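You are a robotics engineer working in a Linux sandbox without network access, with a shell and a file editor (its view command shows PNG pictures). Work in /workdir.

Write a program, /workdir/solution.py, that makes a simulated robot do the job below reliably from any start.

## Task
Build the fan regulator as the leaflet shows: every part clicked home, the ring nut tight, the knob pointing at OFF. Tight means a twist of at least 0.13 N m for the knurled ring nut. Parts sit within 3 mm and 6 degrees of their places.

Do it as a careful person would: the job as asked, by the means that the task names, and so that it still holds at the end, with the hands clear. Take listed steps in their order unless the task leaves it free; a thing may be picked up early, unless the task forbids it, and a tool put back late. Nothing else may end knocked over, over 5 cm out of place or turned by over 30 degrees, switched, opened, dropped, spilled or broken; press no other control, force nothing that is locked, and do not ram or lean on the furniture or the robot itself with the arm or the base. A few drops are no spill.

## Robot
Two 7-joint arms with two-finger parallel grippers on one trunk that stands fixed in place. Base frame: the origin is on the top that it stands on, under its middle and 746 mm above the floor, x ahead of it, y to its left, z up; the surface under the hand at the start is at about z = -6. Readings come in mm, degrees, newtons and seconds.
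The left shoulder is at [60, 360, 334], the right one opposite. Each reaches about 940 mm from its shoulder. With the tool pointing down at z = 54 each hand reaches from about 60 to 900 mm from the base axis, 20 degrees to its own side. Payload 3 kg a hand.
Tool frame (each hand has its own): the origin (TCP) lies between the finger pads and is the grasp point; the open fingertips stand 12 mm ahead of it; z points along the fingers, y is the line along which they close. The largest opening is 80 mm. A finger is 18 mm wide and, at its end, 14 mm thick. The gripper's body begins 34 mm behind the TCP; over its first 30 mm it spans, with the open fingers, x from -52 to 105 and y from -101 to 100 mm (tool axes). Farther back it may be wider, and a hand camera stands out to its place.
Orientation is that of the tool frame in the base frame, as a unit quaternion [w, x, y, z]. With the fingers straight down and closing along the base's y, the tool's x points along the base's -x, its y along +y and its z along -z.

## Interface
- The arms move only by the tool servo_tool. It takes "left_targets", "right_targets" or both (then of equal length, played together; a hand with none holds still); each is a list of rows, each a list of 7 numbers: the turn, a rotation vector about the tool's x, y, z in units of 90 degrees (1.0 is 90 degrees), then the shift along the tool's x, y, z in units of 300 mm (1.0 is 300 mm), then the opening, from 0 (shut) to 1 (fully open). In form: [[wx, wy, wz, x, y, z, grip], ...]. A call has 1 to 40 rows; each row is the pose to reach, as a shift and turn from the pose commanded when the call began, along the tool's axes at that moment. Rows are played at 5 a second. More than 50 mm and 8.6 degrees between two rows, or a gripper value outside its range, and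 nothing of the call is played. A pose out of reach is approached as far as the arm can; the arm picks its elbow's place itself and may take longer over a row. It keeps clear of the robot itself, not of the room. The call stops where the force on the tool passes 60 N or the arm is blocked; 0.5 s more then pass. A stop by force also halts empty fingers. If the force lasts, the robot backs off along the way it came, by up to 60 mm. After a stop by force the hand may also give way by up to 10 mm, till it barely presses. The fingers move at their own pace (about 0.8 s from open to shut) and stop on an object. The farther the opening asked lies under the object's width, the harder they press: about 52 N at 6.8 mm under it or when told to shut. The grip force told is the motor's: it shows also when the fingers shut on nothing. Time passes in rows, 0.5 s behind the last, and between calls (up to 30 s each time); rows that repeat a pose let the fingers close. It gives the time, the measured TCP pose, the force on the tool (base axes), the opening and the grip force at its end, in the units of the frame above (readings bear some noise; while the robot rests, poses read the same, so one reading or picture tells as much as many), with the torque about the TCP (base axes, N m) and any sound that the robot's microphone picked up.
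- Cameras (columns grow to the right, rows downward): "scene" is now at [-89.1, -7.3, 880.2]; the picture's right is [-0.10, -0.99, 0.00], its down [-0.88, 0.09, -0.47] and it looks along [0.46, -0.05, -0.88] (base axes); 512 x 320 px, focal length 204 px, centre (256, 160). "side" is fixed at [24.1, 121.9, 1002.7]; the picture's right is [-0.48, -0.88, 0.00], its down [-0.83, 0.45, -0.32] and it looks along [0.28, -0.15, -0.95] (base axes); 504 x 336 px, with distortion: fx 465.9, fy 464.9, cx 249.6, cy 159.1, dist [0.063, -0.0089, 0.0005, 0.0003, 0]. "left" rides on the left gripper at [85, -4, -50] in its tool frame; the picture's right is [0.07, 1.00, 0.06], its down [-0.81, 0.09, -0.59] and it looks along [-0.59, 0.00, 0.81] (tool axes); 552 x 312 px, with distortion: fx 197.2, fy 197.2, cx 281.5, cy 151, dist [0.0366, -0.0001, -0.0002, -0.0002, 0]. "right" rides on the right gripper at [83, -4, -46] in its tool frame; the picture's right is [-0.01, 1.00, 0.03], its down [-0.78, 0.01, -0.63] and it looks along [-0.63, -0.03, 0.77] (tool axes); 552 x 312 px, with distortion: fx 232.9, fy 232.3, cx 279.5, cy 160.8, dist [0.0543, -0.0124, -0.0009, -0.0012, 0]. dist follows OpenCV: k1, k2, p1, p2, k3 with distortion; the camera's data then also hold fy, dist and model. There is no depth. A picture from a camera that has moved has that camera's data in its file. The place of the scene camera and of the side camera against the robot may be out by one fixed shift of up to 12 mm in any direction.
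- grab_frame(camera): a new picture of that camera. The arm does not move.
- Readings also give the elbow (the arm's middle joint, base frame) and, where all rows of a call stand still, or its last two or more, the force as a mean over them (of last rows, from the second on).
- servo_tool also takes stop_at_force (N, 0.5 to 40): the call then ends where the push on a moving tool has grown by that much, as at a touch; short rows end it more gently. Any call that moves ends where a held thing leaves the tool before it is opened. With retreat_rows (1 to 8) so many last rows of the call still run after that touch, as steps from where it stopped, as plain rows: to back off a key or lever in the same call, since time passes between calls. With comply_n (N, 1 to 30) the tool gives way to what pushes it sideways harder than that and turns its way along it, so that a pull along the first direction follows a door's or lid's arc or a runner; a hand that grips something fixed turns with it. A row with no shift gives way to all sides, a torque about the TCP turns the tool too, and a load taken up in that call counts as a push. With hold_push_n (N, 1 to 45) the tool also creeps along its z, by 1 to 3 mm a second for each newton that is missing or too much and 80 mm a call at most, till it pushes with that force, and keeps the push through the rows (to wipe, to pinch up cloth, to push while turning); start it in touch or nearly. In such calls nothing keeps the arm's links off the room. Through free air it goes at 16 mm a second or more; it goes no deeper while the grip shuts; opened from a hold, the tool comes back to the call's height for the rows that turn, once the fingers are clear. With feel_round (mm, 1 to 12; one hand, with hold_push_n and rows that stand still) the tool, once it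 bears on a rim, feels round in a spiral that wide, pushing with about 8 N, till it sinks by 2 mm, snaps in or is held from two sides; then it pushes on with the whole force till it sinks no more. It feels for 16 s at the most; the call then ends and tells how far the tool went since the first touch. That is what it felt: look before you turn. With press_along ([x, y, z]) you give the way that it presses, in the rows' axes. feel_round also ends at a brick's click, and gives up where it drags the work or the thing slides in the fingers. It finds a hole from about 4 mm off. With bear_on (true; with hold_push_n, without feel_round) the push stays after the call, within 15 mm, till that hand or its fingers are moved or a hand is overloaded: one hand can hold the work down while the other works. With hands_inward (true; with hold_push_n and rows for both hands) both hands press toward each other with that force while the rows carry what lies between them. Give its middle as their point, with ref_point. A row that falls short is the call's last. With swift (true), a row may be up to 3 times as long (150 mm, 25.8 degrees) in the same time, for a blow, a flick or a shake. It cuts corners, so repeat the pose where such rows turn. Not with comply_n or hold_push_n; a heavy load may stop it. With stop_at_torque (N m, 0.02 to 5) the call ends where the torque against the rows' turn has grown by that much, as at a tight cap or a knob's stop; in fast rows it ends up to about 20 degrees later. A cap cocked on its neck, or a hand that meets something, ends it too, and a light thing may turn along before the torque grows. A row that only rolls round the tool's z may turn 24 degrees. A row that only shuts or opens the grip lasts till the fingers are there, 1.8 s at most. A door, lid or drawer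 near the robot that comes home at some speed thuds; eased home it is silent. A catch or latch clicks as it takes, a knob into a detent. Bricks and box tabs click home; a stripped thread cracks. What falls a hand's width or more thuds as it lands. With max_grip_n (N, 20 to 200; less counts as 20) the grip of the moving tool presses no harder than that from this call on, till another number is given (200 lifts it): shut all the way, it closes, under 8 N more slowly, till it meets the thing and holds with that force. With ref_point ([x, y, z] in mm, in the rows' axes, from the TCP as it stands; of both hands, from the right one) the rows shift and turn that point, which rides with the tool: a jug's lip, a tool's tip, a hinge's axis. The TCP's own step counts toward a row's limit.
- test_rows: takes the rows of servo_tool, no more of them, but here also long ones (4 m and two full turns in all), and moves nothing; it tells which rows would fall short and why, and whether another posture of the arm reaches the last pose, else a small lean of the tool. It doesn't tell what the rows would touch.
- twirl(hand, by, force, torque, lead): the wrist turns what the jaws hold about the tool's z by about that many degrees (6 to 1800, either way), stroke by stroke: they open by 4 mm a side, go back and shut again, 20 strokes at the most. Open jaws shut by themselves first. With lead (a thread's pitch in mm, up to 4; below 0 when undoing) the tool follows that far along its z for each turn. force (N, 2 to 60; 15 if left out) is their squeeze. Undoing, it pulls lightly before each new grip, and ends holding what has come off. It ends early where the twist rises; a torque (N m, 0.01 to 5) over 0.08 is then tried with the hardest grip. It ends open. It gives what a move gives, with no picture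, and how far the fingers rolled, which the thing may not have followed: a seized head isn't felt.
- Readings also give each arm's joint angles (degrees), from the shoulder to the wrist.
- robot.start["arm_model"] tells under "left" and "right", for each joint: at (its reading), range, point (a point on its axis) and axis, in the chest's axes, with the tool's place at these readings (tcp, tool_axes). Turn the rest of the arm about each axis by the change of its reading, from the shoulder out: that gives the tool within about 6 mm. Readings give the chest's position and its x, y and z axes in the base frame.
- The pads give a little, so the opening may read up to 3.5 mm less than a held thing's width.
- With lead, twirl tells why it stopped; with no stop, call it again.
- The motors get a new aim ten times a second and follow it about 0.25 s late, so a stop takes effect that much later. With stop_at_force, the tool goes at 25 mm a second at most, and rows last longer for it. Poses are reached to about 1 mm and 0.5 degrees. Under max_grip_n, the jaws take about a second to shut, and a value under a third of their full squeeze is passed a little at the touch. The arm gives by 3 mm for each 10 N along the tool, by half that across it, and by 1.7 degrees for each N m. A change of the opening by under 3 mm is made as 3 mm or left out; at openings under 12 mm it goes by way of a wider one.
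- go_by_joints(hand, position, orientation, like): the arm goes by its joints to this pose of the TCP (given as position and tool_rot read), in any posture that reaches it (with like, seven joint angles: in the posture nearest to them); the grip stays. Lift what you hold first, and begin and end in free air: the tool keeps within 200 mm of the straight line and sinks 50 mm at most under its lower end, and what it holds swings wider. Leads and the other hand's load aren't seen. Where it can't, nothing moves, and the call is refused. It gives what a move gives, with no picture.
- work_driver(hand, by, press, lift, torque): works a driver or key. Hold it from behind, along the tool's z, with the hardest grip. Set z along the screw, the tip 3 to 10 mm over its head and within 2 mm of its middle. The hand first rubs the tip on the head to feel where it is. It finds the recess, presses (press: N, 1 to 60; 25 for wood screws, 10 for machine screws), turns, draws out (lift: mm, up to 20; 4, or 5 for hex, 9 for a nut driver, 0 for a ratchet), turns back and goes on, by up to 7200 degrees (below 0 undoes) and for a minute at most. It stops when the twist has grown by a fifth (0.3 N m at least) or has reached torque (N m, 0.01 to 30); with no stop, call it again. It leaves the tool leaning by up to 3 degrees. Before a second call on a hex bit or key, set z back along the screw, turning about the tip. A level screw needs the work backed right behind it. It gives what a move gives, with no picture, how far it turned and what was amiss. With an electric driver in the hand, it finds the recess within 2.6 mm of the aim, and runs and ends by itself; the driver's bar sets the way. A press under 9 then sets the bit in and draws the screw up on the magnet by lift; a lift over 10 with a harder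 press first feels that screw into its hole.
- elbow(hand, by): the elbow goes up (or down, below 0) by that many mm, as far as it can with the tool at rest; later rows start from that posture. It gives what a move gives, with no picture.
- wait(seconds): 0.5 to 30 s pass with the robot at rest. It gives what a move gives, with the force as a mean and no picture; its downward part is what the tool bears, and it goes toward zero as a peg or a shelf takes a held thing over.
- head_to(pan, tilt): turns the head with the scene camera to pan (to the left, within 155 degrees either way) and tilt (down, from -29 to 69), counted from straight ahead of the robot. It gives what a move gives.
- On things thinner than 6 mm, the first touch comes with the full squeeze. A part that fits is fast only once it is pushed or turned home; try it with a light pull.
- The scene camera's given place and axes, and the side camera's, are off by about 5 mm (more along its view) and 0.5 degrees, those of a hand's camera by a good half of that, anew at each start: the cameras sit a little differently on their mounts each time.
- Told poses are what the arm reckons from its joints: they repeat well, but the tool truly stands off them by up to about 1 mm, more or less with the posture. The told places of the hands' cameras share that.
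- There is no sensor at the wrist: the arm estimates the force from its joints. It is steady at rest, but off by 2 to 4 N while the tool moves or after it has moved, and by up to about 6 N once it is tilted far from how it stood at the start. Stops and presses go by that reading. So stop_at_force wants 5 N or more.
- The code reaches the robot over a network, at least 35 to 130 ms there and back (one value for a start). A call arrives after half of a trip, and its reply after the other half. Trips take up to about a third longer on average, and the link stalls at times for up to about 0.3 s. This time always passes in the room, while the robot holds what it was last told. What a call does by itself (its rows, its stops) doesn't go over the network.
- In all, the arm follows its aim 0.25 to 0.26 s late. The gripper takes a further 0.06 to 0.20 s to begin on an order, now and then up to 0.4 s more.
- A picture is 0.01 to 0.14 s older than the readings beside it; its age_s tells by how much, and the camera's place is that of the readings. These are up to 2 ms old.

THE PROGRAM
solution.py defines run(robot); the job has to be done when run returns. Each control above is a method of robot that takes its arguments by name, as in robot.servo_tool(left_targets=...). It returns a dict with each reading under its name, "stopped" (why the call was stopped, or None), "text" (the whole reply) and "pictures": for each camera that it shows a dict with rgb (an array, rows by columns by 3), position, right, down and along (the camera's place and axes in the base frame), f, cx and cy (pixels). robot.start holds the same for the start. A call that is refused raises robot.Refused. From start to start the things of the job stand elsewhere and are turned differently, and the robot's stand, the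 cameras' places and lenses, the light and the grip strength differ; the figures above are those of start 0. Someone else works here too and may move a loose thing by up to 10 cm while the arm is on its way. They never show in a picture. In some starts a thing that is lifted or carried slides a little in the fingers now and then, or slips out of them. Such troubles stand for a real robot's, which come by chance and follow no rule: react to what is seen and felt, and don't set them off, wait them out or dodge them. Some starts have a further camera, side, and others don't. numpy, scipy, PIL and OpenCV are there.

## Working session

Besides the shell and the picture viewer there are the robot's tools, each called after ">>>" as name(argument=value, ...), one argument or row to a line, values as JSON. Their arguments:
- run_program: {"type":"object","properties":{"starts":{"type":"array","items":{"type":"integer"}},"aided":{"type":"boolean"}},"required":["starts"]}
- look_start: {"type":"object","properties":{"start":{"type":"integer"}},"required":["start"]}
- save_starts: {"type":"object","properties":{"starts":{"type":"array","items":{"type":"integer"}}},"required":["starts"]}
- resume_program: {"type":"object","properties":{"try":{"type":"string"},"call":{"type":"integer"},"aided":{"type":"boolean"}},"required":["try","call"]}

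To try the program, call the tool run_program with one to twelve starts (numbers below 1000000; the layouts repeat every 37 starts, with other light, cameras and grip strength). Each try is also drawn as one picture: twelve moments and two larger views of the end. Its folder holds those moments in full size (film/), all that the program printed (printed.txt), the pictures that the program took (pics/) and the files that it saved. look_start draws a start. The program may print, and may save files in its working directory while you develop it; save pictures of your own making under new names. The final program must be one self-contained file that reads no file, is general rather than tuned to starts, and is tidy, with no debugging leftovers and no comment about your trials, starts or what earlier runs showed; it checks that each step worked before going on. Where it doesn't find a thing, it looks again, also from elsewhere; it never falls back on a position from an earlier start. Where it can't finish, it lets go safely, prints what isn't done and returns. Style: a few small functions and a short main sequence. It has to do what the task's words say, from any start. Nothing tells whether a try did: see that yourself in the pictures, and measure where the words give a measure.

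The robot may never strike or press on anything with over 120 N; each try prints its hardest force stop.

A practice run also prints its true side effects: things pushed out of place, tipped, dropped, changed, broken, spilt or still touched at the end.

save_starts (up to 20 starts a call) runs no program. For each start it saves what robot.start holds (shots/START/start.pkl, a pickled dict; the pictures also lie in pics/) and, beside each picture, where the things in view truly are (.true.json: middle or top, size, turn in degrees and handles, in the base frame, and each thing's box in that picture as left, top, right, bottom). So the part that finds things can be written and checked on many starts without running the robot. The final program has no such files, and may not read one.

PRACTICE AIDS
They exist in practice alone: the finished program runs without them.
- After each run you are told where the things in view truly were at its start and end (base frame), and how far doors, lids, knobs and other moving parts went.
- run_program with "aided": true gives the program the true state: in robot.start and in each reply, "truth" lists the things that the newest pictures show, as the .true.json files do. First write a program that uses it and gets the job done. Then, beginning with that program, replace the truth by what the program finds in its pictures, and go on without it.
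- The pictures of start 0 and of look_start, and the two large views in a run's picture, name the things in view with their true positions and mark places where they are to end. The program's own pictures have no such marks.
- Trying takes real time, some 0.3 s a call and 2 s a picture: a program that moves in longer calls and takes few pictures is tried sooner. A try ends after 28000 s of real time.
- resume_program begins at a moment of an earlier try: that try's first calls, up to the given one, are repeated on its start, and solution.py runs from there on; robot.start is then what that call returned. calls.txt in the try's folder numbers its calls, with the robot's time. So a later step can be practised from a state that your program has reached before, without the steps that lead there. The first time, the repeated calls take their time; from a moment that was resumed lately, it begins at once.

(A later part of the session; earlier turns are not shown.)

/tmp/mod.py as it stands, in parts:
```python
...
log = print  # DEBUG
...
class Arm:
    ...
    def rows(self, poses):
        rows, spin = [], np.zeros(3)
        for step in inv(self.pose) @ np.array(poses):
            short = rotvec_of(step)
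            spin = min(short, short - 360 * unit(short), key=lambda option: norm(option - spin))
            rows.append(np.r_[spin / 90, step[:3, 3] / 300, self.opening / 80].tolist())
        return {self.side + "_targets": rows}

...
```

```bash
cd /workdir/runs; for r in 061 062 063 064 065 068 069 070; do echo "== $r $(ls ${r}_start6 | tr '\n' ' ')"; wc -l ${r}_start6/solution.py; head -c 900 ${r}_start6/printed.txt; done; tail -45 070_start6/solution.py; grep -l "force=F" */solution.py
```

```text
== 061 calls.txt film film.png pics printed.txt solution.py 
7 061_start6/solution.py
0 [308.4, 181.9, 68.1] [-1.3, 1.0, 0.5] [-0.12, -0.22, -0.17] 20.8 20.2 pop
    [('switch', [309.0, 182.0, 43.0], -89.0, 0), (' cover', [309.0, 182.0, 29.0], -89.0, 0), ('ng nut', [309.0, 182.0, 58.0], 111.0, 0)]
1 [308.8, 181.7, 68.0] [-1.6, 0.1, 0.3] [-0.08, -0.4, -0.12] 20.8 20.8 None
2 [308.4, 181.5, 67.9] [-1.6, 0.6, -0.1] [-0.22, -0.19, -0.19] 20.8 19.8 None
3 [308.5, 181.6, 67.7] [-0.5, 1.1, 0.9] [-0.07, 0.01, -0.22] 20.8 20.3 None
4 [308.5, 181.8, 67.7] [-1.0, 1.1, 0.4] [-0.14, -0.14, -0.19] 20.8 20.3 None
5 [308.1, 182.1, 67.7] [-0.6, -0.2, 0.5] [-0.12, -0.11, -0.17] 20.8 20.6 None
6 [308.1, 181.7, 67.6] [-1.4, 0.1, 0.5] [-0.1, -0.28, -0.06] 20.8 19.9 None
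7 [308.1, 181.7, 67.5] [-0.1, 1.7, 0.6] [-0.25, -0.08, -0.11] 20.8 20.1 None
8 [308.1, 181.7, 67.4] [0.7, 1.5, 1.0] [-0.21, 0.03, -0.21] 20.8 20.7 None
9 [308.0, 181.4, 67.3] [-1.1, 1.7, 0.3] [-0.09, -0.13, -0.12] 20.8 20.0 No== 062 calls.txt film film.png pics printed.txt solution.py 
9 062_start6/solution.py
    [('switch', [309.0, 182.0, 43.0], -89.0, 0, [19.0, 67.0]), ('ng nut', [309.0, 182.0, 59.0], 126.0, 0, [55.0, 62.0])]
wait [308.8, 182.0, 68.2] [-0.5, 1.1, 0.3] [-0.24, -0.26, -0.23] 20.8 20.4 None
0 [308.8, 182.0, 68.2] [0.0, 0.3, 0.1] [-0.21, -0.09, -0.17] 20.8 20.8 None
1 [308.7, 182.0, 68.1] [-0.1, 0.6, 0.7] [-0.24, -0.12, -0.19] 20.8 19.8 None
2 [308.8, 181.9, 68.1] [-0.1, 1.1, 1.0] [-0.11, 0.01, -0.18] 20.8 19.8 None
3 [308.8, 181.9, 68.1] [-1.1, 1.2, 1.0] [-0.15, -0.06, -0.16] 20.8 19.6 None
4 [308.8, 181.9, 68.1] [-1.3, 1.1, 0.8] [-0.18, -0.14, -0.15] 20.8 20.7 None
5 [308.8, 181.9, 68.1] [-1.7, 0.9, 1.1] [-0.19, -0.18, -0.19] 20.8 20.3 None
6 [308.8, 181.9, 68.1] [-1.5, 0.7, 1.0] [-0.22, -0.24, -0.1] 20.8 20.1 None
7 [308.8, 181.8, 68.1] [-1.3, 0.9, 1.2] [-0.28, -0.27, -0.03] 20.8 20.3 None
== 063 calls.txt film film.png pics printed.txt solution.py 
10 063_start6/solution.py
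slow [308.8, 181.7, 68.0] [-2.2, 0.4, 0.1] [-0.09, -0.28, -0.14] 20.8 20.2 None
    [('switch', [309.0, 182.0, 43.0], -89.0, 0, [19.0, 67.0]), ('ng nut', [309.0, 182.0, 58.0], 96.0, 0, [55.0, 62.0])]
0 [308.9, 181.9, 67.9] [0.7, -1.1, 1.8] [-0.27, -0.15, -0.22] 20.8 20.8 None
1 [308.8, 181.6, 67.8] [-1.0, 0.8, 0.5] [-0.13, -0.17, -0.07] 20.8 19.8 None
2 [308.7, 181.7, 67.5] [-0.6, 1.9, 0.1] [-0.23, 0.01, -0.15] 20.8 20.3 None
3 [308.6, 181.7, 67.4] [-1.8, 0.7, 0.1] [-0.08, -0.18, -0.25] 20.8 20.3 None
4 [308.5, 181.8, 67.3] [-0.4, 1.0, -0.2] [-0.12, -0.08, -0.28] 20.8 20.6 None
5 [308.5, 182.0, 67.2] [-1.1, 0.6, -0.6] [-0.09, -0.1, -0.18] 20.8 19.9 None
    [('switch', [309.0, 182.0, 43.0], -89.0, 0, [19.0, 67.0]), ('ng nut', [309.0, 182.0, 58.0], -84.0, 0, [54.0, 61.0])]
== 064 calls.txt film film.png pics printed.txt solution.py 
7 064_start6/solution.py
sin [308.2, 182.3, 67.0] [0.1, -2.1, 8.6] [-0.3, 0.02, -0.18] 20.8 19.7 None
    [('switch', [309.0, 182.0, 43.0], -89.0, 0, [19.0, 67.0]), ('ng nut', [309.0, 182.0, 58.0], -83.0, 0, [54.0, 61.0])]
== 065 calls.txt film film.png printed.txt solution.py 
29 065_start6/solution.py
0 0 None None [0.0, 0.1, 4.3] -29.2
1 1 None None [-2.8, -1.7, 3.7] -29.2
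2 2 None None [-0.4, 0.7, 0.5] -26.7
3 3 None None [-0.3, -0.7, 1.8] -27.2
4 0 None None [-2.9, -0.7, 7.7] -25.0
5 1 None None [-2.5, -0.9, 4.5] -23.7
6 2 None None [-0.4, 1.3, 0.7] -22.3
7 3 None None [0.3, 1.7, 0.2] -21.3
8 0 None None [0.2, 0.2, 4.0] -20.4
9 1 None None [0.3, 0.1, 7.4] -18.1
10 2 None None [1.7, -1.0, 1.1] -17.0
11 3 None None [2.2, -1.4, 0.6] -16.1
12 0 None None [1.4, 1.9, 4.8] -15.6
13 1 None None [-0.3, 0.1, 4.1] -22.0
14 2 None None [0.9, 0.0, 0.7] -22.2
15 3 None None [1.1, 2.9, 0.4] -21.5
16 0 None None [-3.2, 0.4, 6.2] -20.7
17 1 None None [-1.2, -0.1, 7.0] -20.8
18 2 None None [-0.4, -0.2, 0.8] -20.0
19 3 None None [-0.7, 3.5, 0.9] -19.7
20 0 None None [2.2, 3.5, 4.6] -17.4
21 1 None None [2.3, 4.8, 2.7] -16.9
22 2 None None [0.8, 3.9, 1.2] -15.4
23 3 None None [1.1, 2.5, 1.4] -22.1
24 == 068 calls.txt film film.png pics printed.txt solution.py 
44 068_start6/solution.py
0 A ['turn:pop'] [(59.0, 126.0, 0, [55.0, 62.0]), 20.8, 19.9, [-2.3, 0.2, 0.2], (58.0, 27.0, 0, [55.0, 62.0])]
     undone ['grip31:snap'] [-0.5, 1.5, -0.3] [(62.0, -119.0, 0, [58.0, 65.0])]
1 B [] [(58.0, -120.0, 0, [55.0, 62.0]), 19.5, 20.0, [-1.4, 0.3, 3.6], (58.0, 138.0, 0, [55.0, 62.0])]
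     undone [] [-0.8, 1.0, -1.3] [(61.0, -7.0, 0, [58.0, 65.0])]
2 C [] [(58.0, -7.0, 0, [55.0, 62.0]), 20.8, 20.1, [-3.4, -2.6, 9.3], (58.0, -106.0, 0, [55.0, 62.0])]
     undone [] [-1.7, 1.4, 0.0] [(61.0, 108.0, 0, [58.0, 65.0])]
3 D [] [(58.0, 107.0, 0, [55.0, 62.0]), 73.8, [-0.5, 0.4, 1.2], [-1.4, 1.0, 0.5], (58.0, 81.0, 0, [55.0, 62.0]), 20.5, 20.6, [0.2, 0.4, 1.3], (58.0, -19.0, 0, [55.0, 62.0])]
     undone [] [-1.0, 1.7, 0.0] [(62.0, -66.0, 0, [59.0, 66.0])]
4 E [] [(58.0, -66.0, 0, [55.0, 62.0]), 21.4, 0.0, [-1.1, 0.5, -0.4], (58.0, -147.0, 0, [55.0, 62.0])]
     undone [] [-1.6, 1.5, -1.0== 069 calls.txt film film.png pics printed.txt solution.py 
46 069_start6/solution.py
0 D ['turn:pop'] [(59.0, 126.0, 0, [55.0, 62.0]), [-2.0, -0.3, 5.2], [0.7, 1.3, 4.9], (58.0, 29.0, 0, [55.0, 62.0]), [-2.8, -0.2, 8.4], (58.0, -71.0, 0, [54.0, 61.0])]
     undone ['grip31:snap'] [-0.8, 1.9, -0.7] [(61.0, -119.0, 0, [58.0, 65.0])]
1 C [] [(58.0, -167.0, 0, [55.0, 62.0]), [-2.5, -4.3, 7.5], (58.0, 93.0, 0, [54.0, 62.0])]
2 F [] [(58.0, -52.0, 0, [55.0, 62.0]), [-3.0, -1.9, 10.1], [-0.9, -0.2, 8.4], (58.0, -151.0, 0, [55.0, 62.0]), [1.9, -3.2, 9.0], (58.0, 109.0, 0, [54.0, 61.0])]
3 D [] [(58.0, 63.0, 0, [55.0, 62.0]), [-1.7, -1.1, 5.3], [-0.2, 0.7, 4.8], (58.0, -22.0, 0, [55.0, 62.0]), [-6.2, -2.0, 10.4], (58.0, -122.0, 0, [54.0, 61.0])]
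4 C [] [(58.0, -167.0, 0, [55.0, 62.0]), [-0.7, 1.7, 8.3], (58.0, 93.0, 0, [55.0, 62.0])]
5 F [] [(58.0, -34.0, 0, [55.0, 62.0]), [-2.6, -2.0, 10.1], [-0.4, 1.0, 7.3], (58.0, -134.0, 0, [55.0, 62.0]), [-0.3, -2.7, 9.4], (58.0, 126.0, 0, [== 070 calls.txt film film.png pics printed.txt solution.py 
41 070_start6/solution.py
stroke 0 [] [(43.0, -90.0), (29.0, -90.0), (58.0, -84.0)]
stroke 1 ['turn:pop', 'grip31:snap'] [(43.0, -91.0), (29.0, -89.0), (57.0, 67.0)]
stroke 2 ['turn:pop', 'grip31:snap'] [(43.0, -90.0), (29.0, -89.0), (56.0, -143.0)]
0 -1 up 5.6 [-1.3, 1.5, -3.3] [] [(43.0, -89.0), (29.0, -88.0), (56.0, 117.0)] TEST []
1 1 up 5.6 [-0.6, -0.4, -5.0] [] [(43.0, -90.0), (29.0, -89.0), (56.0, 116.0)] TEST []
2 -1 up 5.6 [-0.2, 0.8, -3.4] [] [(43.0, -90.0), (29.0, -88.0), (56.0, 117.0)] TEST []
3 1 up 5.6 [-2.0, 0.7, -3.2] [] [(43.0, -90.0), (29.0, -89.0), (56.0, 117.0)] TEST []
4 -1 up 5.6 [-0.7, 0.5, -4.2] [] [(43.0, -90.0), (29.0, -89.0), (56.0, 117.0)] TEST []
5 1 up 5.6 [-0.6, 1.3, -4.3] [] [(43.0, -90.0), (29.0, -89.0), (56.0, 117.0)] TEST []
6 -1 up 5.6 [0.1, 1.1, -3.9] [] [(43.0, -89.0), (29.0, -88.0), (56.0, 117.0)] TEST []
7 1 up 5.6 [-0.4, -0.1, -4.6] [] [(43.0, -91.0), (29.0, -90.0), (56.0,import numpy as np
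def show(k,r): print(k,r['right_position'],r['right_contact_force'],r['right_moment'],r['right_width'],r['right_grip_force'],r.get('heard'))
def tr(robot):
    t=robot.grab_frame(camera='right')['truth']; print('   ',[(x['name'][-6:],x['centre'],x['yaw'],x['tilt'],x['foot_top_z']) for x in t if x['name'] in('knurled ring nut','rotary switch')])
from scipy.spatial.transform import Rotation as Ro
class H:
    def __init__(s,robot): s.robot=robot; s.r=robot.start; s.g=0; s.heard=[]; s.roll=0; s.loose=False
    def pose(s):
        w,x,y,z=s.r['right_tool_rot']; return np.array(s.r['right_position']),Ro.from_quat([x,y,z,w])
    def rows(s,rows,tag='',**k):
        s.r=s.robot.servo_tool(right_targets=[list(map(float,x))+[s.g/80] for x in rows],**k)
        if s.r.get('heard'): s.heard.append(tag+':'+s.r['heard']); s.loose=s.r['heard'].endswith('pop')
    def grip(s,g,**k): s.g=g; s.rows([[0]*6],'grip%d'%g,**k)
    def dz(s,d,tag='dz',**k):
        n=int(abs(d)/2.5)+1; s.rows([[0,0,0,0,0,-d*(j+1)/n/300] for j in range(n)],tag,**k)
    def to(s,p):
        for k in range(4):
            q,R=s.pose()
            if np.linalg.norm(p-q)>0.5: s.rows([[0,0,0,*((1 if np.linalg.norm(p-q)>3 else 0.65)*R.inv().apply(p-q)/300)]],'to')
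    def turn(s,a,pre=0,lead=1.41,step=7.5,tag='turn'):
        n=int(abs(a)/step+.99); s.rows([[0,0,a*(j+1)/n/90,0,0,(pre+lead*a/360*(j+1)/n)/300] for j in range(n)],tag); s.roll+=a
    def nut(s):
        t=s.robot.grab_frame(camera='right')['truth']; return [(x['centre'][2],x['yaw'],x['tilt'],x['foot_top_z']) for x in t if x['name'] in('knurled ring nut',)]
    @property
    def f(s): return s.r['right_contact_force']
def run(robot):
    h=H(robot); p0=np.array([308.5,181.9,68.2])
    def sw():
        t=robot.grab_frame(camera='right')['truth']; return [(x['centre'][2],x['yaw']) for x in t if x['name'] in('knurled ring nut','rotary switch','regulator cover')]
    for k in range(3):
        h.turn(210); h.grip(31); h.turn(-210,lead=0); h.r=robot.elbow(hand='right',by=150); p0[2]-=0.82; h.to(p0); h.grip(0,max_grip_n=20); print('stroke',k,h.heard,sw())
    h.turn(100); p0[2]-=0.4
    for k in range(10):
        h.heard=[]; sign=[-1,1][k%2]
        h.grip(31); h.to(p0); h.grip(0,max_grip_n=20)
        h.turn(-sign*45); up=0
        while not h.loose and up<5: h.dz(0.7,tag='up'); up+=0.7; f=h.f
        h.turn(sign*20,tag='loose'); h.rows([[0,0,sign*j/90,0,0,min(j/10,1)*(up+1.5)/300] for j in range(1,26)],'down'); h.rows([[0]*6]*15,'wait')
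        a=list(h.heard); h.heard=[]; s=sw()
        h.dz(-2); h.turn(100,tag='cw'); h.dz(3); h.turn(-100,tag='ccw')
        print(k,sign,'up %.1f'%up,f,a,s,'TEST',h.heard)
040_start6/solution.py
```

```bash
cd /workdir/runs; cat 065_start6/solution.py; tail -12 065_start6/printed.txt; tail -20 068_start6/solution.py; cut -c1-60 068_start6/printed.txt; tail -22 069_start6/solution.py;  cut -c1-60 069_start6/printed.txt; head -3 070_start6/calls.txt | cut -c1-200; grep -n -i "resum" 070_start6/calls.txt | head -3; wc -l 070_start6/calls.txt; cat 040_start6/printed.txt | head -20 | cut -c1-250
```

```text
import numpy as np
def show(k,r): print(k,r['right_position'],r['right_contact_force'],r['right_moment'],r['right_width'],r['right_grip_force'],r.get('heard'))
def tr(robot):
    t=robot.grab_frame(camera='right')['truth']; print('   ',[(x['name'][-6:],x['centre'],x['yaw'],x['tilt'],x['foot_top_z']) for x in t if x['name'] in('knurled ring nut','rotary switch')])
from scipy.spatial.transform import Rotation as Ro
def pose(r):
    w,x,y,z=r['right_tool_rot']; return np.array(r['right_position']),Ro.from_quat([x,y,z,w])
def run(robot):
    rng=np.random.default_rng(1); r=robot.start; p0=np.array([308.3,181.9,68.3])
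    ease=(1-np.cos(np.linspace(0,np.pi,41)[1:]))/2; lin=np.linspace(0,1,29)[1:]
    def stroke(s,sign,pre,grip=0): return robot.servo_tool(right_targets=[[0,0,sign*210*j/90,0,0,(sign*0.82*j*(grip==0)+pre)/300,grip] for j in s])
    def grip(g,**k): return robot.servo_tool(right_targets=[[0]*6+[g]],**k)
    def to(r,p):
        for _ in range(3):
            q,R=pose(r)
            if np.linalg.norm(p-q)>0.5: r=robot.servo_tool(right_targets=[[0,0,0,*(0.7*R.inv().apply(p-q)/300),0.4]])
        return r
    for _ in range(2):
        stroke(ease,1,2.5); grip(0.4); r=stroke(lin,-1,-2.5,0.4); p0[2]-=0.82; to(r,p0); grip(0,max_grip_n=20)
    res={}
    for k in range(32):
        mode=k%4; s=[ease,lin][mode%2]; pre=[2.5,0.3][mode//2]
        r=stroke(s,1,pre); h=r.get('heard'); r2=grip(0.4); res.setdefault(mode,[]).append(h); print(k,mode,h,r2.get('heard'),r['right_contact_force'],r['right_joint angles'][2])
        to(r2,p0-[0,0,0.82]); grip(0,max_grip_n=20); r=stroke(ease,-1,2.5); r2=grip(0.4); res.setdefault('back',[]).append(r.get('heard'))
        if mode==3: off=np.r_[rng.uniform(-1.1,1.1,2),0]
        elif k<3: off=np.zeros(3)
        if abs(r2['right_joint angles'][2])>25: r2=robot.elbow(hand='right',by=150)
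        to(r2,p0+off); grip(0,max_grip_n=20)
    print(res)
21 1 None None [2.3, 4.8, 2.7] -16.9
22 2 None None [0.8, 3.9, 1.2] -15.4
23 3 None None [1.1, 2.5, 1.4] -22.1
24 0 None None [-1.4, -1.0, 4.7] -21.4
25 1 None None [-1.4, -2.1, 4.3] -20.8
26 2 None None [-1.2, 2.1, 1.2] -20.2
27 3 None None [0.3, 1.6, -0.4] -19.9
28 0 None None [-0.6, 0.7, 10.1] -19.0
29 1 None None [-0.1, 0.4, 7.4] -18.0
30 2 None None [2.3, 0.4, 0.5] -16.0
31 3 None None [0.0, 1.0, 5.5] -15.4
{0: [None, None, None, None, None, None, None, None], 'back': [None, None, None, None, None, None, None, None, None, None, None, None, None, None, None, None, None, None, None, None, None, None, None, None, None, None, None, None, None, None, None, None], 1: [None, None, None, None, None, None, None, None], 2: [None, None, None, None, None, None, None, None], 3: [None, None, None, None, None, None, None, None]}
    def f(s): return s.r['right_contact_force']
def run(robot):
    h=H(robot); rng=np.random.default_rng(2); p0=np.array([308.5,181.9,68.2]); res={}
    for k in range(25):
        mode='ABCDE'[k%5]; h.heard=[]; off=np.r_[rng.uniform(-.8,.8,2),0]; info=[]
        h.grip(31); h.turn(-h.roll,lead=0) if h.roll else None
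        if abs(h.r['right_joint angles'][2])>25: h.r=robot.elbow(hand='right',by=150)
        h.to(p0+off); info+=h.nut()
        if mode=='D':
            h.dz(9); h.grip(14); h.dz(-8,stop_at_force=5); info+=[h.r['right_position'][2],h.f]; h.turn(100,tag='top'); info+=[h.f]; h.dz(3); h.grip(31); info+=h.nut(); h.to(p0+off-[0,0,.4])
        h.grip(21.7 if mode=='E' else 0,max_grip_n=20); info+=[h.r['right_width'],h.r['right_grip_force']]
        if mode in 'BC': h.dz(-1.5 if mode=='B' else -4)
        if mode=='B': h.turn(40,step=1,tag='slow')
        h.turn(60 if mode=='B' else 100); info+=[h.f]+h.nut()
        res.setdefault(mode,[]).append(' '.join(h.heard)); print(k,mode,h.heard,info); popped=bool(h.heard); h.heard=[]
        h.grip(0,max_grip_n=20); h.dz(-max(0.3*(12-h.f[2]),0.1)); h.dz(2)
        h.grip(31); h.to(p0+off-[0,0,.5]); h.turn(215-h.roll,lead=0); h.to(p0+off-[0,0,.5]); h.grip(0,max_grip_n=20); h.turn(-215,pre=1,tag='undo')
        if mode=='D': h.grip(31); h.turn(100,lead=0); h.to(p0+off); h.grip(0,max_grip_n=20); h.turn(-100,pre=1,tag='undo')
        h.dz(4,tag='lift'); print('     undone',h.heard,h.f,h.nut())
    print(res)
0 A ['turn:pop'] [(59.0, 126.0, 0, [55.0, 62.0]), 20.8, 19.9
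     undone ['grip31:snap'] [-0.5, 1.5, -0.3] [(62.0, -119.0
1 B [] [(58.0, -120.0, 0, [55.0, 62.0]), 19.5, 20.0, [-1.4, 
     undone [] [-0.8, 1.0, -1.3] [(61.0, -7.0, 0, [58.0, 65.
2 C [] [(58.0, -7.0, 0, [55.0, 62.0]), 20.8, 20.1, [-3.4, -2
     undone [] [-1.7, 1.4, 0.0] [(61.0, 108.0, 0, [58.0, 65.
3 D [] [(58.0, 107.0, 0, [55.0, 62.0]), 73.8, [-0.5, 0.4, 1.
     undone [] [-1.0, 1.7, 0.0] [(62.0, -66.0, 0, [59.0, 66.
4 E [] [(58.0, -66.0, 0, [55.0, 62.0]), 21.4, 0.0, [-1.1, 0.
     undone [] [-1.6, 1.5, -1.0] [(62.0, 67.0, 0, [58.0, 65.
5 A [] [(58.0, 66.0, 0, [55.0, 62.0]), 19.9, 20.8, [-0.6, 1.
     undone [] [-0.7, 1.0, -0.5] [(62.0, 178.0, 0, [58.0, 65
6 B [] [(58.0, 179.0, 0, [55.0, 62.0]), 20.5, 20.5, [-0.9, 2
     undone [] [0.4, 1.2, -0.2] [(61.0, -65.0, 0, [57.0, 65.
7 C [] [(58.0, -66.0, 0, [55.0, 62.0]), 20.2, 19.9, [-4.0, -
     undone [] [-1.5, 1.6, -1.0] [(62.0, 47.0, 0, [58.0, 65.
8 D [] [(58.0, 47.0, 0, [55.0, 62.0]), 74.0, [-1.9, 1.8, 0.7
     undone [] [0.1, 1.2, -0.5] [(61.0, -114.0, 0, [58.0, 65
9 E [] [(58.0, -114.0, 0, [55.0, 62.0]), 21.2, 0.0, [-1.0, 0
     undone [] [-1.5, 0.7, -0.5] [(61.0, 9.0, 0, [58.0, 65.0
10 A [] [(58.0, 10.0, 0, [55.0, 62.0]), 19.5, 20.0, [-0.9, 1
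     undone [] [-0.7, 1.6, -0.2] [(62.0, 126.0, 0, [58.0, 65
11 B [] [(58.0, 126.0, 0, [55.0, 62.0]), 20.8, 20.6, [-0.3, 
     undone [] [-0.9, 1.2, -1.7] [(61.0, -119.0, 0, [58.0, 6
12 C ['turn:pop'] [(58.0, -145.0, 0, [55.0, 62.0]), 20.8, 20
     undone ['grip31:snap'] [-2.2, 1.4, -0.4] [(62.0, -30.0,
13 D [] [(58.0, -32.0, 0, [55.0, 62.0]), 73.9, [-1.7, 0.3, 1
     undone [] [-1.3, 1.4, -0.7] [(62.0, 163.0, 0, [58.0, 65
14 E [] [(59.0, 163.0, 0, [55.0, 62.0]), 21.8, 0.2, [-1.1, 2
     undone ['dz:pop', 'grip31:snap', 'undo:pop'] [-1.3, 1.2
15 A [] [(60.0, 106.0, 0, [56.0, 63.0]), 19.9, 20.2, [-1.4, 
     undone ['undo:snap'] [-1.4, 1.5, -1.1] [(61.0, -138.0, 
16 B ['turn:pop'] [(59.0, -131.0, 0, [55.0, 62.0]), 19.9, 19
     undone [] [-0.6, 0.9, 0.0] [(62.0, -12.0, 0, [58.0, 65.
17 C ['dz:snap', 'turn:pop'] [(58.0, -13.0, 0, [55.0, 62.0])
     undone ['undo:snap'] [-0.9, 0.6, -0.7] [(62.0, 102.0, 1
18 D [] [(59.0, 103.0, 0, [55.0, 62.0]), 74.2, [-1.1, 0.1, 2
     undone [] [-1.4, 1.8, -0.8] [(62.0, -64.0, 0, [59.0, 66
19 E [] [(59.0, -64.0, 0, [55.0, 62.0]), 22.1, 0.6, [-0.9, 1
     undone ['undo:pop'] [-1.7, 3.0, -1.1] [(62.0, -103.0, 1
20 A [] [(60.0, -105.0, 0, [56.0, 63.0]), 21.0, 20.5, [-2.3,
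     undone ['undo:snap'] [-1.1, 1.7, -1.1] [(62.0, 11.0, 0,
21 B ['slow:pop'] [(59.0, 12.0, 0, [55.0, 62.0]), 19.5, 21.1
     undone ['undo:snap'] [-0.6, 1.3, -0.3] [(62.0, 129.0, 0
22 C ['turn:pop'] [(59.0, 129.0, 0, [55.0, 62.0]), 20.7, 20.
     undone ['undo:snap'] [-0.8, 1.1, 0.0] [(61.0, -115.0, 0
23 D [] [(59.0, -116.0, 0, [55.0, 62.0]), 73.9, [-0.5, 1.5, 
     undone [] [-1.3, 1.4, -0.4] [(62.0, 78.0, 0, [58.0, 65.
24 E [] [(59.0, 77.0, 0, [55.0, 62.0]), 21.9, 0.9, [-1.5, 2.
     undone ['lift:pop'] [-0.4, 1.2, -0.8] [(62.0, -103.0, 0
{'A': ['turn:pop', '', '', '', ''], 'B': ['', '', '', 'turn:
    def f(s): return s.r['right_contact_force']
def run(robot):
    h=H(robot); rng=np.random.default_rng(3); p0=np.array([308.5,181.9,68.2]); res={}
    for k in range(36):
        mode='DCF'[k%3]; h.heard=[]; off=np.r_[rng.uniform(-.8,.8,2),0]; info=[]
        h.grip(31); h.turn(-h.roll,lead=0) if h.roll else None
        if abs(h.r['right_joint angles'][2])>25: h.r=robot.elbow(hand='right',by=150)
        h.to(p0+off)
        if h.loose:
            h.dz(16); h.grip(0); h.dz(-8,stop_at_force=5); h.dz(-4); h.dz(8); h.grip(31); h.to(p0+off); info+=['mended',h.heard]; h.heard=[]
        info+=h.nut()
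        if mode in 'DF':
            h.dz(9); h.grip(14); h.dz(-8,stop_at_force=5); h.dz(-2 if mode=='D' else -4); info+=[h.f]; h.turn(100,tag='top'); info+=[h.f]; h.dz(6); h.grip(31); info+=h.nut(); h.to(p0+off-[0,0,.4])
        h.grip(0,max_grip_n=20); h.dz(-4)
        h.turn(100); info+=[h.f]+h.nut()
        res.setdefault(mode,[]).append(' '.join(h.heard)); print(k,mode,h.heard,info); h.heard=[]
        h.dz(2)
        h.grip(31); h.to(p0+off-[0,0,.5]); h.turn(215-h.roll,lead=0); h.to(p0+off-[0,0,.5]); h.grip(0,max_grip_n=20); h.turn(-215,pre=1,tag='undo')
        if mode!='C': h.grip(31); h.turn(100,lead=0); h.to(p0+off); h.grip(0,max_grip_n=20); h.turn(-100,pre=1,tag='undo')
        h.dz(4,tag='lift')
        if h.heard: print('     undone',h.heard,h.f,h.nut())
    print(res)
0 D ['turn:pop'] [(59.0, 126.0, 0, [55.0, 62.0]), [-2.0, -0.
     undone ['grip31:snap'] [-0.8, 1.9, -0.7] [(61.0, -119.0
1 C [] [(58.0, -167.0, 0, [55.0, 62.0]), [-2.5, -4.3, 7.5], 
2 F [] [(58.0, -52.0, 0, [55.0, 62.0]), [-3.0, -1.9, 10.1], 
3 D [] [(58.0, 63.0, 0, [55.0, 62.0]), [-1.7, -1.1, 5.3], [-
4 C [] [(58.0, -167.0, 0, [55.0, 62.0]), [-0.7, 1.7, 8.3], (
5 F [] [(58.0, -34.0, 0, [55.0, 62.0]), [-2.6, -2.0, 10.1], 
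6 D [] [(58.0, 80.0, 0, [55.0, 62.0]), [-1.9, 1.2, 5.0], [-0
7 C [] [(58.0, -157.0, 0, [55.0, 62.0]), [-3.4, -2.3, 10.3],
8 F [] [(58.0, -41.0, 0, [55.0, 62.0]), [-2.0, -2.0, 9.7], [
9 D [] [(58.0, 74.0, 0, [55.0, 62.0]), [-1.7, -0.5, 5.3], [-
10 C [] [(58.0, -161.0, 0, [55.0, 62.0]), [-0.5, -1.3, 8.7],
11 F ['top:pop', 'dz:snap', 'turn:pop'] [(58.0, -47.0, 0, [5
     undone ['grip31:snap', 'lift:pop'] [-1.7, 0.8, -1.4] [(
12 D ['top:pop'] ['mended', ['dz:snap'], (59.0, 60.0, 0, [55
     undone ['undo:snap'] [-0.6, 1.0, 0.3] [(61.0, -176.0, 1
13 C ['turn:pop'] [(59.0, -174.0, 0, [55.0, 62.0]), [-0.4, -
     undone ['undo:snap'] [-1.5, 1.1, 0.0] [(62.0, -56.0, 1,
14 F ['turn:pop'] [(59.0, -56.0, 0, [55.0, 62.0]), [-2.6, -0
     undone ['undo:snap'] [-0.9, 1.9, -0.7] [(61.0, 61.0, 0,
15 D ['top:pop'] [(59.0, 60.0, 0, [55.0, 62.0]), [-2.1, 0.3,
     undone ['grip31:snap'] [0.1, 2.9, -0.7] [(61.0, -174.0,
16 C ['turn:pop'] [(59.0, -159.0, 0, [55.0, 62.0]), [0.0, -0
     undone ['undo:snap'] [-1.2, 1.0, -0.9] [(62.0, -41.0, 0
17 F ['top:pop'] [(59.0, -40.0, 0, [55.0, 62.0]), [0.0, 0.0,
     undone ['undo:snap'] [-0.5, 0.7, 0.5] [(62.0, 74.0, 0, 
18 D ['turn:pop'] [(59.0, 74.0, 0, [55.0, 62.0]), [-1.4, 0.7
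     undone ['undo:snap'] [-0.9, 1.6, -2.5] [(62.0, -165.0, 
19 C ['turn:pop'] [(59.0, -164.0, 0, [55.0, 62.0]), [0.3, -1
     undone ['undo:snap'] [-0.3, 1.0, -0.8] [(61.0, -51.0, 1
20 F ['top:pop'] [(59.0, -60.0, 0, [55.0, 62.0]), [-2.0, -2.
     undone ['undo:snap'] [-0.6, 1.9, -0.3] [(62.0, 59.0, 0,
21 D ['top:pop'] [(59.0, 59.0, 0, [55.0, 62.0]), [0.2, 1.0, 
     undone ['undo:snap'] [-1.4, 2.9, -1.1] [(62.0, 176.0, 0
22 C [] [(59.0, 177.0, 0, [55.0, 62.0]), [-1.7, -1.1, 10.6],
     undone ['dz:pop', 'undo:snap'] [-1.3, 0.4, -0.4] [(61.0
23 F ['top:pop'] [(59.0, -69.0, 0, [55.0, 62.0]), [-0.9, -3.
     undone ['undo:snap'] [-1.0, 2.4, -1.4] [(62.0, 51.0, 0,
24 D ['top:pop'] [(59.0, 51.0, 0, [55.0, 62.0]), [-0.6, 0.4,
     undone ['undo:snap'] [-0.8, 0.5, -0.7] [(62.0, 172.0, 0
25 C ['turn:pop'] [(59.0, 172.0, 0, [55.0, 62.0]), [-0.3, 1.
26 F ['top:pop'] ['mended', ['dz:snap'], (59.0, -77.0, 0, [5
     undone ['undo:snap'] [-1.2, 1.6, -2.2] [(62.0, 40.0, 0,
27 D ['top:pop'] [(59.0, 40.0, 0, [55.0, 62.0]), [-0.9, 0.4,
     undone ['undo:snap', 'undo:pop'] [0.0, 1.9, -1.5] [(63.
28 C ['turn:pop'] ['mended', ['dz:snap'], (59.0, 155.0, 0, [
29 F ['top:pop'] ['mended', ['dz:snap'], (59.0, -89.0, 0, [5
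30 D ['dz:pop'] ['mended', ['dz:snap'], (59.0, 25.0, 0, [55.
     undone ['undo:snap'] [-0.4, 2.6, -1.6] [(61.0, 162.0, 0
31 C ['turn:pop'] [(59.0, 162.0, 0, [55.0, 62.0]), [-2.6, -2
     undone ['undo:snap'] [0.3, 2.6, -1.8] [(61.0, -83.0, 0,
32 F ['top:pop'] [(59.0, -83.0, 0, [55.0, 62.0]), [-1.9, -2.
33 D ['top:pop'] ['mended', ['dz:snap'], (59.0, 37.0, 0, [55
     undone ['grip31:snap', 'undo:pop'] [-0.5, 1.7, -1.7] [(
34 C ['turn:pop'] ['mended', ['dz:snap'], (59.0, 155.0, 0, [
     undone ['undo:snap'] [-0.9, 2.0, -1.7] [(62.0, -90.0, 1
35 F ['top:pop'] [(59.0, -90.0, 0, [55.0, 62.0]), [-2.0, -1.
     undone ['undo:snap'] [0.4, 1.4, -1.7] [(61.0, 26.0, 0, 
{'D': ['turn:pop', '', '', '', 'top:pop', 'top:pop', 'turn:p
1 1.7 s servo_tool
2 1.8 s test_rows
3 6.7 s servo_tool
1052 070_start6/calls.txt
```

```bash
cd /workdir/dev && cat > q2.py <<'EOF'
import re,glob,numpy as np
np.set_printoptions(suppress=True,precision=2,linewidth=200)
names=['circuit board','rotary switch','small capacitor','medium capacitor','large capacitor','terminal block','ceramic resistor','cover','dial plate','ring nut','knob']
D={n:[] for n in names}; rows=[]
for d in sorted(glob.glob('/workdir/runs/05[56]_*')+glob.glob('/workdir/runs/06[067]_*')+glob.glob('/workdir/runs/07[1-9]*')):
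    L=open(d+'/log.txt').read()
    if '\nknob t' not in L: continue
    rec={}
    for name,nxt in zip(names,names[1:]):
        s=L[L.index('\n'+name+' t'):L.index('\n'+nxt+' t')]; p=re.findall(r'press ([^\n]*)',s); f=re.findall(r'/(-?\d+)',p[-1]) if p else []; f=int(f[-1]) if f else 0
        m=re.findall(r'inspect \d+ \S+ \[([^\]]*)\] \[([^\]]*)\]',s)[-1]; v=np.array((m[0]+' '+m[1]).split(),float)
        D[name].append(np.r_[f,v]); rec[name]=np.r_[f,v]
    rows.append((s.count('pop')>0,rec['rotary switch'][0],d[-13:],rec['rotary switch'][1:],rec['circuit board'],rec['cover'][:4]))
for n in names[:8]:
    A=np.array(D[n]); print(n,[(int(k.sum()),A[k,3].mean().round(2),A[k,3].std().round(2),np.hypot(*A[k,4:6].T).mean().round(2)) for k in [(A[:,0]>=a)&(A[:,0]<b) for a,b in ((0,1),(1,20),(20,36),(36,99))]].__repr__().replace('np.float64',''))
for r in sorted(rows,key=lambda r:r[:2]):
    if r[0] or r[1]<30: print(*r)
EOF
python q2.py
```

```text
circuit board [(13, (-0.32), (0.19), (0.14)), (27, (-0.23), (0.17), (0.11)), (22, (-0.2), (0.17), (0.14)), (25, (-0.18), (0.21), (0.17))]
rotary switch [(20, (-0.75), (0.24), (0.24)), (23, (-0.8), (0.2), (0.3)), (20, (-0.87), (0.29), (0.33)), (24, (-0.82), (0.21), (0.29))]
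small capacitor [(42, (-0.29), (0.2), (0.63)), (26, (-0.18), (0.87), (0.59)), (10, (-0.27), (0.25), (0.76)), (9, (-0.22), (0.35), (0.75))]
medium capacitor [(37, (-0.44), (0.25), (0.61)), (28, (-0.42), (0.22), (0.7)), (15, (-0.33), (0.18), (0.92)), (7, (-0.43), (0.24), (0.7))]
large capacitor [(16, (-0.28), (0.13), (0.78)), (21, (-0.21), (0.22), (0.84)), (24, (-0.27), (0.21), (0.87)), (26, (-0.3), (0.17), (0.82))]
terminal block [(39, (0.35), (0.24), (0.39)), (36, (0.44), (0.28), (0.59)), (7, (0.49), (0.17), (0.47)), (5, (0.36), (0.3), (0.78))]
ceramic resistor [(15, (-0.49), (0.24), (0.63)), (64, (-0.48), (0.2), (0.45)), (8, (-0.4), (0.26), (0.34)), (0, (nan), (nan), (nan))]
cover [(19, (-0.23), (0.16), (0.28)), (36, (-0.24), (0.13), (0.2)), (16, (-0.3), (0.12), (0.25)), (16, (-0.24), (0.18), (0.17))]
False 0.0 055_start1023 [-0.  -0.  -0.6 -0.   0.1 -0.1] [ 3.   0.3  0.6 -0.1  0.1  0.1  0. ] [42.  -0.1 -0.8 -0.3]
False 0.0 056_start1030 [-0.1 -0.  -0.4 -0.1 -0.   0.1] [32.  -0.1  0.3  0.   0.   0.   0. ] [23.   0.1  0.6 -0.3]
False 0.0 066_start1042 [ 0.1  0.  -0.6  0.4  0.2 -0.1] [35.   0.6  0.6 -0.1  0.1 -0.1 -0. ] [22.   0.  -0.  -0.4]
False 0.0 067_start2000 [ 0.1 -0.1 -0.7  0.1 -0.   0.1] [29.   0.4  0.9 -0.1  0.1  0.  -0.1] [18.   0.2 -0.  -0.4]
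False 0.0 072_start2013 [-0.1 -0.1 -0.8 -0.2 -0.1  0.6] [ 0.   0.1 -0.2 -0.5 -0.1 -0.1  0.2] [ 0.  -0.   0.1 -0.2]
False 0.0 073_start2028 [ 0.  -0.1 -1.  -0.1 -0.2  0.1] [38.   0.2  0.6 -0.4 -0.1 -0.1 -0.2] [ 0.  -0.2  0.4 -0.4]
False 2.0 055_start1025 [-0.  -0.3 -0.8  0.1 -0.3 -0. ] [24.   0.2  0.1 -0.3  0.  -0.1  0. ] [28.  -0.4 -0.9 -0.1]
False 3.0 055_start1024 [-0.1 -0.  -0.8 -0.1 -0.1 -0.1] [29.  -0.1 -0.3 -0.1  0.1 -0.1 -0.1] [24.   0.1  0.1 -0.2]
False 9.0 072_start2015 [-0.  -0.2 -0.6 -0.2 -0.6 -0. ] [46.  -0.4  0.6 -0.1 -0.1 -0.4 -0.3] [ 0.   0.1 -0.1  0.2]
False 12.0 056_start1034 [ 0.1 -0.2 -0.7  0.  -0.3 -0. ] [11.   0.4  0.2 -0.3  0.  -0.1  0.4] [12.   0.2  0.  -0.2]
False 12.0 066_start1046 [ 0.  -0.1 -0.6 -0.  -0.2  0.2] [37.   0.6  0.4  0.   0.3 -0.1 -0.2] [ 0.  -0.2  0.3 -0.4]
False 12.0 067_start2005 [-0.  -0.1 -1.1  0.1 -0.1  0.1] [10.   0.   0.3 -0.1  0.1 -0.1 -0.2] [34.   0.   0.4 -0.3]
False 13.0 067_start2007 [-0.  -0.3 -0.8  0.1 -0.4  0.4] [19.   0.5 -0.8 -0.1  0.1 -0.  -0.1] [12.  -0.   0.7 -0.1]
False 13.0 072_start2022 [ 0.1 -0.4 -0.7  0.4 -0.6  0.2] [ 0.   0.4 -0.   0.  -0.  -0.2  0.1] [ 0.   0.1  0.1 -0.1]
False 14.0 066_start1038 [ 0.   0.1 -1.1  0.  -0.1 -0.2] [34.   0.2  0.6  0.1  0.  -0.1  0. ] [39.   0.1 -0.3 -0.2]
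False 14.0 067_start2003 [ 0.1 -0.1 -0.6  0.1 -0.2 -0.1] [ 7.   0.2  0.2  0.1  0.3 -0.1 -0.2] [24.  -0.1 -0.5 -0.3]
False 16.0 056_start1032 [ 0.2 -0.1 -0.9  0.2 -0.2  0.1] [ 0.  -0.2  0.4 -0.3 -0.1  0.1  0.1] [30.   0.   1.1 -0.4]
False 16.0 072_start2017 [ 0.2  0.1 -1.   0.3  0.1  0.7] [31.   0.4  0.4 -0.6  0.1 -0.1 -0.2] [16.  -1.3 -0.2 -0.6]
False 17.0 056_start1028 [-0.1 -0.  -1.2 -0.1 -0.3 -0.5] [16.   0.   0.4 -0.5 -0.1 -0.   0. ] [11.  -0.1  0.7 -0.1]
False 18.0 055_start1021 [ 0.  -0.2 -0.7  0.1 -0.2 -0.2] [37.   0.6  0.6 -0.1  0.  -0.  -0. ] [ 0.   0.1 -0.2 -0.5]
False 18.0 056_start1029 [-0.1 -0.  -0.6 -0.2  0.1 -0.5] [25.   0.5  0.6  0.1 -0.1  0.1 -0.2] [20.  -0.  -0.2 -0.5]
False 20.0 073_start2026 [-0.1 -0.1 -0.4 -0.2 -0.1  0.3] [36.   0.5  0.8  0.3 -0.1 -0.1 -0. ] [ 0.  -0.1 -0.6 -0.2]
False 20.0 073_start2029 [ 0.1 -0.1 -1.2  0.1 -0.2  0.2] [28.   0.5  0.6 -0.4  0.2  0.2 -0. ] [44.   0.9  1.1 -0.3]
False 21.0 072_start2025 [ 0.   0.2 -1.1 -0.  -0.1 -0.5] [23.   0.5  0.8  0.   0.3 -0.2 -0.1] [35.  -0.1  0.1 -0.3]
False 22.0 055_start1020 [ 0.2 -0.2 -0.8  0.4 -0.2 -0.3] [38.   0.7  0.6 -0.4 -0.2 -0.2 -0.1] [41.   0.2 -0.1 -0.4]
False 22.0 073_start2032 [ 0.1  0.2 -0.4  0.4  0.6  0.4] [14.  -0.1 -0.4 -0.4  0.  -0.1 -0.2] [ 9.   0.   0.4 -0.3]
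False 23.0 072_start2018 [ 0.  -0.1 -0.7 -0.2 -0.3  0.3] [18.  -0.8  0.8  0.1 -0.1 -0.  -0.2] [19.   0.2  0.4 -0.1]
False 24.0 060_start1036 [-0.1 -0.2 -0.8 -0.2 -0.1 -0.3] [ 0.   0.7  0.2 -0.3  0.1 -0.  -0.1] [18.   0.1  0.5 -0.2]
False 25.0 067_start1037 [ 0.  -0.3 -1.2 -0.1 -0.3  0.2] [ 0.  -0.1  0.2 -0.4  0.1 -0.1  0.2] [ 0.  -0.4  0.1 -0.3]
False 25.0 067_start2009 [-0.1 -0.2 -1.1 -0.1 -0.2 -0.1] [34.   0.4  0.6 -0.4 -0.1 -0.1 -0.2] [17.  -0.1  0.3 -0.2]
False 25.0 071_start2014 [ 0.  -0.1 -1.2 -0.  -0.3  0.2] [20.   0.5  0.2 -0.3 -0.1 -0.2  0. ] [ 0.  -1.2  0.7 -0.3]
False 28.0 066_start1040 [ 0.1 -0.  -0.6 -0.   0.1 -0.2] [ 0.  -0.1 -0.6 -0.4 -0.1 -0.2 -0.5] [35.   0.6  0.1 -0.4]
False 28.0 067_start1039 [ 0.1 -0.1 -0.6  0.2 -0.1  0.3] [16.   1.6  0.7 -0.2  0.1  0.   0. ] [12.  -0.2 -0.2 -0.2]
False 28.0 071_start2004 [-0.2 -0.7 -0.4 -0.5 -1.1  0.4] [38.   0.8  0.4 -0.  -0.2 -0.1  0.2] [0.  0.3 0.  0. ]
True 0.0 055_start1017 [-0.  -0.1 -0.6  0.1 -0.1  0.1] [14.   0.1 -0.4 -0.2 -0.   0.  -0.1] [34.   0.3  0.5 -0.3]
True 0.0 056_start1026 [-0.1  0.  -0.7 -0.1 -0.  -0.3] [36.   0.6  0.7 -0.   0.1 -0.2 -0.1] [16.   0.   0.1 -0.1]
True 0.0 056_start1033 [ 0.1 -0.2 -1.   0.   0.   0.5] [10.   0.2  0.4 -0.5 -0.   0.   0.1] [ 0.  -0.9  0.2 -0.3]
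True 0.0 ns/056_start6 [-0.2 -0.5 -0.2 -0.4 -0.6  0.6] [21.   0.4  0.4 -0.2 -0.2  0.1  0.1] [36.   0.   0.5  0. ]
True 0.0 060_start1017 [ 0.  -0.2 -0.4  0.1 -0.2  0.4] [ 0.  -0.   0.1  0.  -0.1  0.  -0. ] [35.   0.3  0.   0. ]
True 0.0 060_start1026 [-0.1 -0.  -0.8 -0.2 -0.1 -0.2] [34.   0.5  0.3 -0.3  0.1 -0.1  0.1] [ 8.   0.2 -0.2 -0.1]
True 0.0 060_start1033 [ 0.  -0.  -1.1 -0.1 -0.2 -0.1] [ 7.  -0.1 -0.3 -0.4  0.   0.   0.1] [ 0.  -1.  -0.1 -0.3]
True 0.0 066_start1026 [-0.   0.1 -0.8 -0.1  0.1 -0.5] [36.   0.2  1.   0.2  0.1 -0.1  0. ] [16.   0.1  0.2 -0.1]
True 0.0 066_start1033 [-0.1 -0.4 -1.  -0.3 -0.4  1. ] [ 0.   0.2  0.2 -0.5 -0.  -0.1  0.1] [ 0.  -0.1 -0.1 -0.3]
True 0.0 ns/066_start6 [-0.  -0.5 -0.6 -0.1 -0.5  0.3] [19.   0.9  0.1 -0.   0.  -0.   0.2] [44.  -0.1  0.3 -0. ]
True 0.0 067_start1026 [-0.1  0.1 -0.9 -0.2  0.  -0.2] [35.   0.4  0.8 -0.1  0.  -0.1  0. ] [13.  -0.1 -0.5 -0.3]
True 0.0 067_start1033 [ 0.1 -0.1 -0.8  0.  -0.2  0.3] [ 0.   0.8  0.3 -0.6 -0.  -0.   0.1] [ 0.  -0.  -0.2 -0.3]
True 0.0 071_start2008 [ 0.  -0.1 -1.1 -0.1 -0.1  0.5] [17.   0.2  0.7 -0.5 -0.1 -0.1  0.3] [21.   0.  -0.6 -0.4]
True 0.0 072_start2023 [-0.1 -0.  -0.9 -0.2  0.   0.3] [19.  -0.  -0.3  0.   0.1  0.1 -0.1] [ 0.  -0.5  0.4 -0.3]
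True 5.0 055_start1026 [-0.  -0.  -0.8  0.  -0.1 -0.3] [34.   0.8  0.5 -0.2  0.1 -0.2  0. ] [14.   0.1 -0.  -0.3]
True 5.0 ns/060_start6 [ 0.  -0.4 -0.8 -0.  -0.4  0.3] [21.   0.9  0.1 -0.4 -0.1  0.   0. ] [37.   0.2  0.2 -0.6]
True 8.0 071_start2015 [-0.  -0.1 -0.6 -0.2 -0.6 -0.4] [38.  -0.   0.6 -0.4 -0.  -0.2  0. ] [ 0.  -0.5 -0.2 -0.1]
True 11.0 067_start2002 [ 0.1 -0.2 -1.1  0.2 -0.1 -0.2] [40.   1.2  0.3 -0.5 -0.1  0.2 -0. ] [18.   0.2  0.9 -0.4]
True 11.0 ns/067_start6 [-0.1 -0.3 -0.6 -0.2 -0.2  0.1] [48.   0.5  0.6 -0.1 -0.2 -0.   0.2] [42.   0.3  0.7 -0.1]
True 12.0 073_start2030 [-0.2 -0.1 -0.4 -0.2 -0.3 -0.1] [41.   0.6  0.5  0.   0.1 -0.1 -0. ] [43.   0.2 -0.1 -0.4]
True 13.0 073_start2033 [ 0.   0.  -1.   0.1  0.1 -0.1] [44.   0.8  0.6 -0.1  0.2 -0.1  0.1] [ 0.  -0.3  0.2 -0.3]
True 18.0 073_start2027 [ 0.1  0.  -0.8  0.1 -0.   0.2] [39.   0.3  0.8 -0.1 -0.  -0.1 -0.2] [14.   0.2 -0.2 -0.3]
True 26.0 060_start1037 [-0.1 -0.2 -1.2 -0.3 -0.2  0.2] [11.   0.5 -0.1 -0.3  0.3 -0.1 -0.2] [12.  -0.4 -0.8 -0.2]
True 27.0 066_start1037 [ 0.  -0.2 -1.2 -0.  -0.3  0.4] [ 0.   0.1  0.2 -0.4  0.2 -0.1 -0.1] [13.  -0.1  0.5 -0.2]
True 28.0 066_start1039 [ 0.1  0.  -0.6  0.1  0.   0.1] [15.   0.1  0.4 -0.  -0.   0.   0. ] [11.   0.1  0.1 -0.4]
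True 28.0 071_start2016 [-0.  -0.2 -1.  -0.  -0.4 -0.1] [43.   0.5 -0.4 -0.3 -0.1 -0.1  0. ] [13.   0.3 -0.2 -0.1]
True 33.0 072_start2024 [-0.1 -0.3 -1.2  0.  -0.3  0.1] [12.   0.7  0.3 -0.4 -0.   0.  -0.2] [10.  -0.1 -0.4 -0.2]
True 55.0 072_start2020 [-0.  -0.5 -0.8 -0.1 -0.8  0. ] [34.   0.8  0.1 -0.2  0.1 -0.1 -0.1] [41.   0.1 -0.3 -0.3]/workdir/dev/q2.py:15: RuntimeWarning: Mean of empty slice.
  A=np.array(D[n]); print(n,[(int(k.sum()),A[k,3].mean().round(2),A[k,3].std().round(2),np.hypot(*A[k,4:6].T).mean().round(2)) for k in [(A[:,0]>=a)&(A[:,0]<b) for a,b in ((0,1),(1,20),(20,36),(36,99))]].__repr__().replace('np.float64',''))
numpy/_core/_methods.py:144: RuntimeWarning: invalid value encountered in scalar divide
  ret = ret.dtype.type(ret / rcount)
numpy/_core/_methods.py:222: RuntimeWarning: Degrees of freedom <= 0 for slice
  ret = _var(a, axis=axis, dtype=dtype, out=out, ddof=ddof,
numpy/_core/_methods.py:180: RuntimeWarning: invalid value encountered in divide
  arrmean = um.true_divide(arrmean, div, out=arrmean,
numpy/_core/_methods.py:214: RuntimeWarning: invalid value encountered in scalar divide
  ret = ret.dtype.type(ret / rcount)
```

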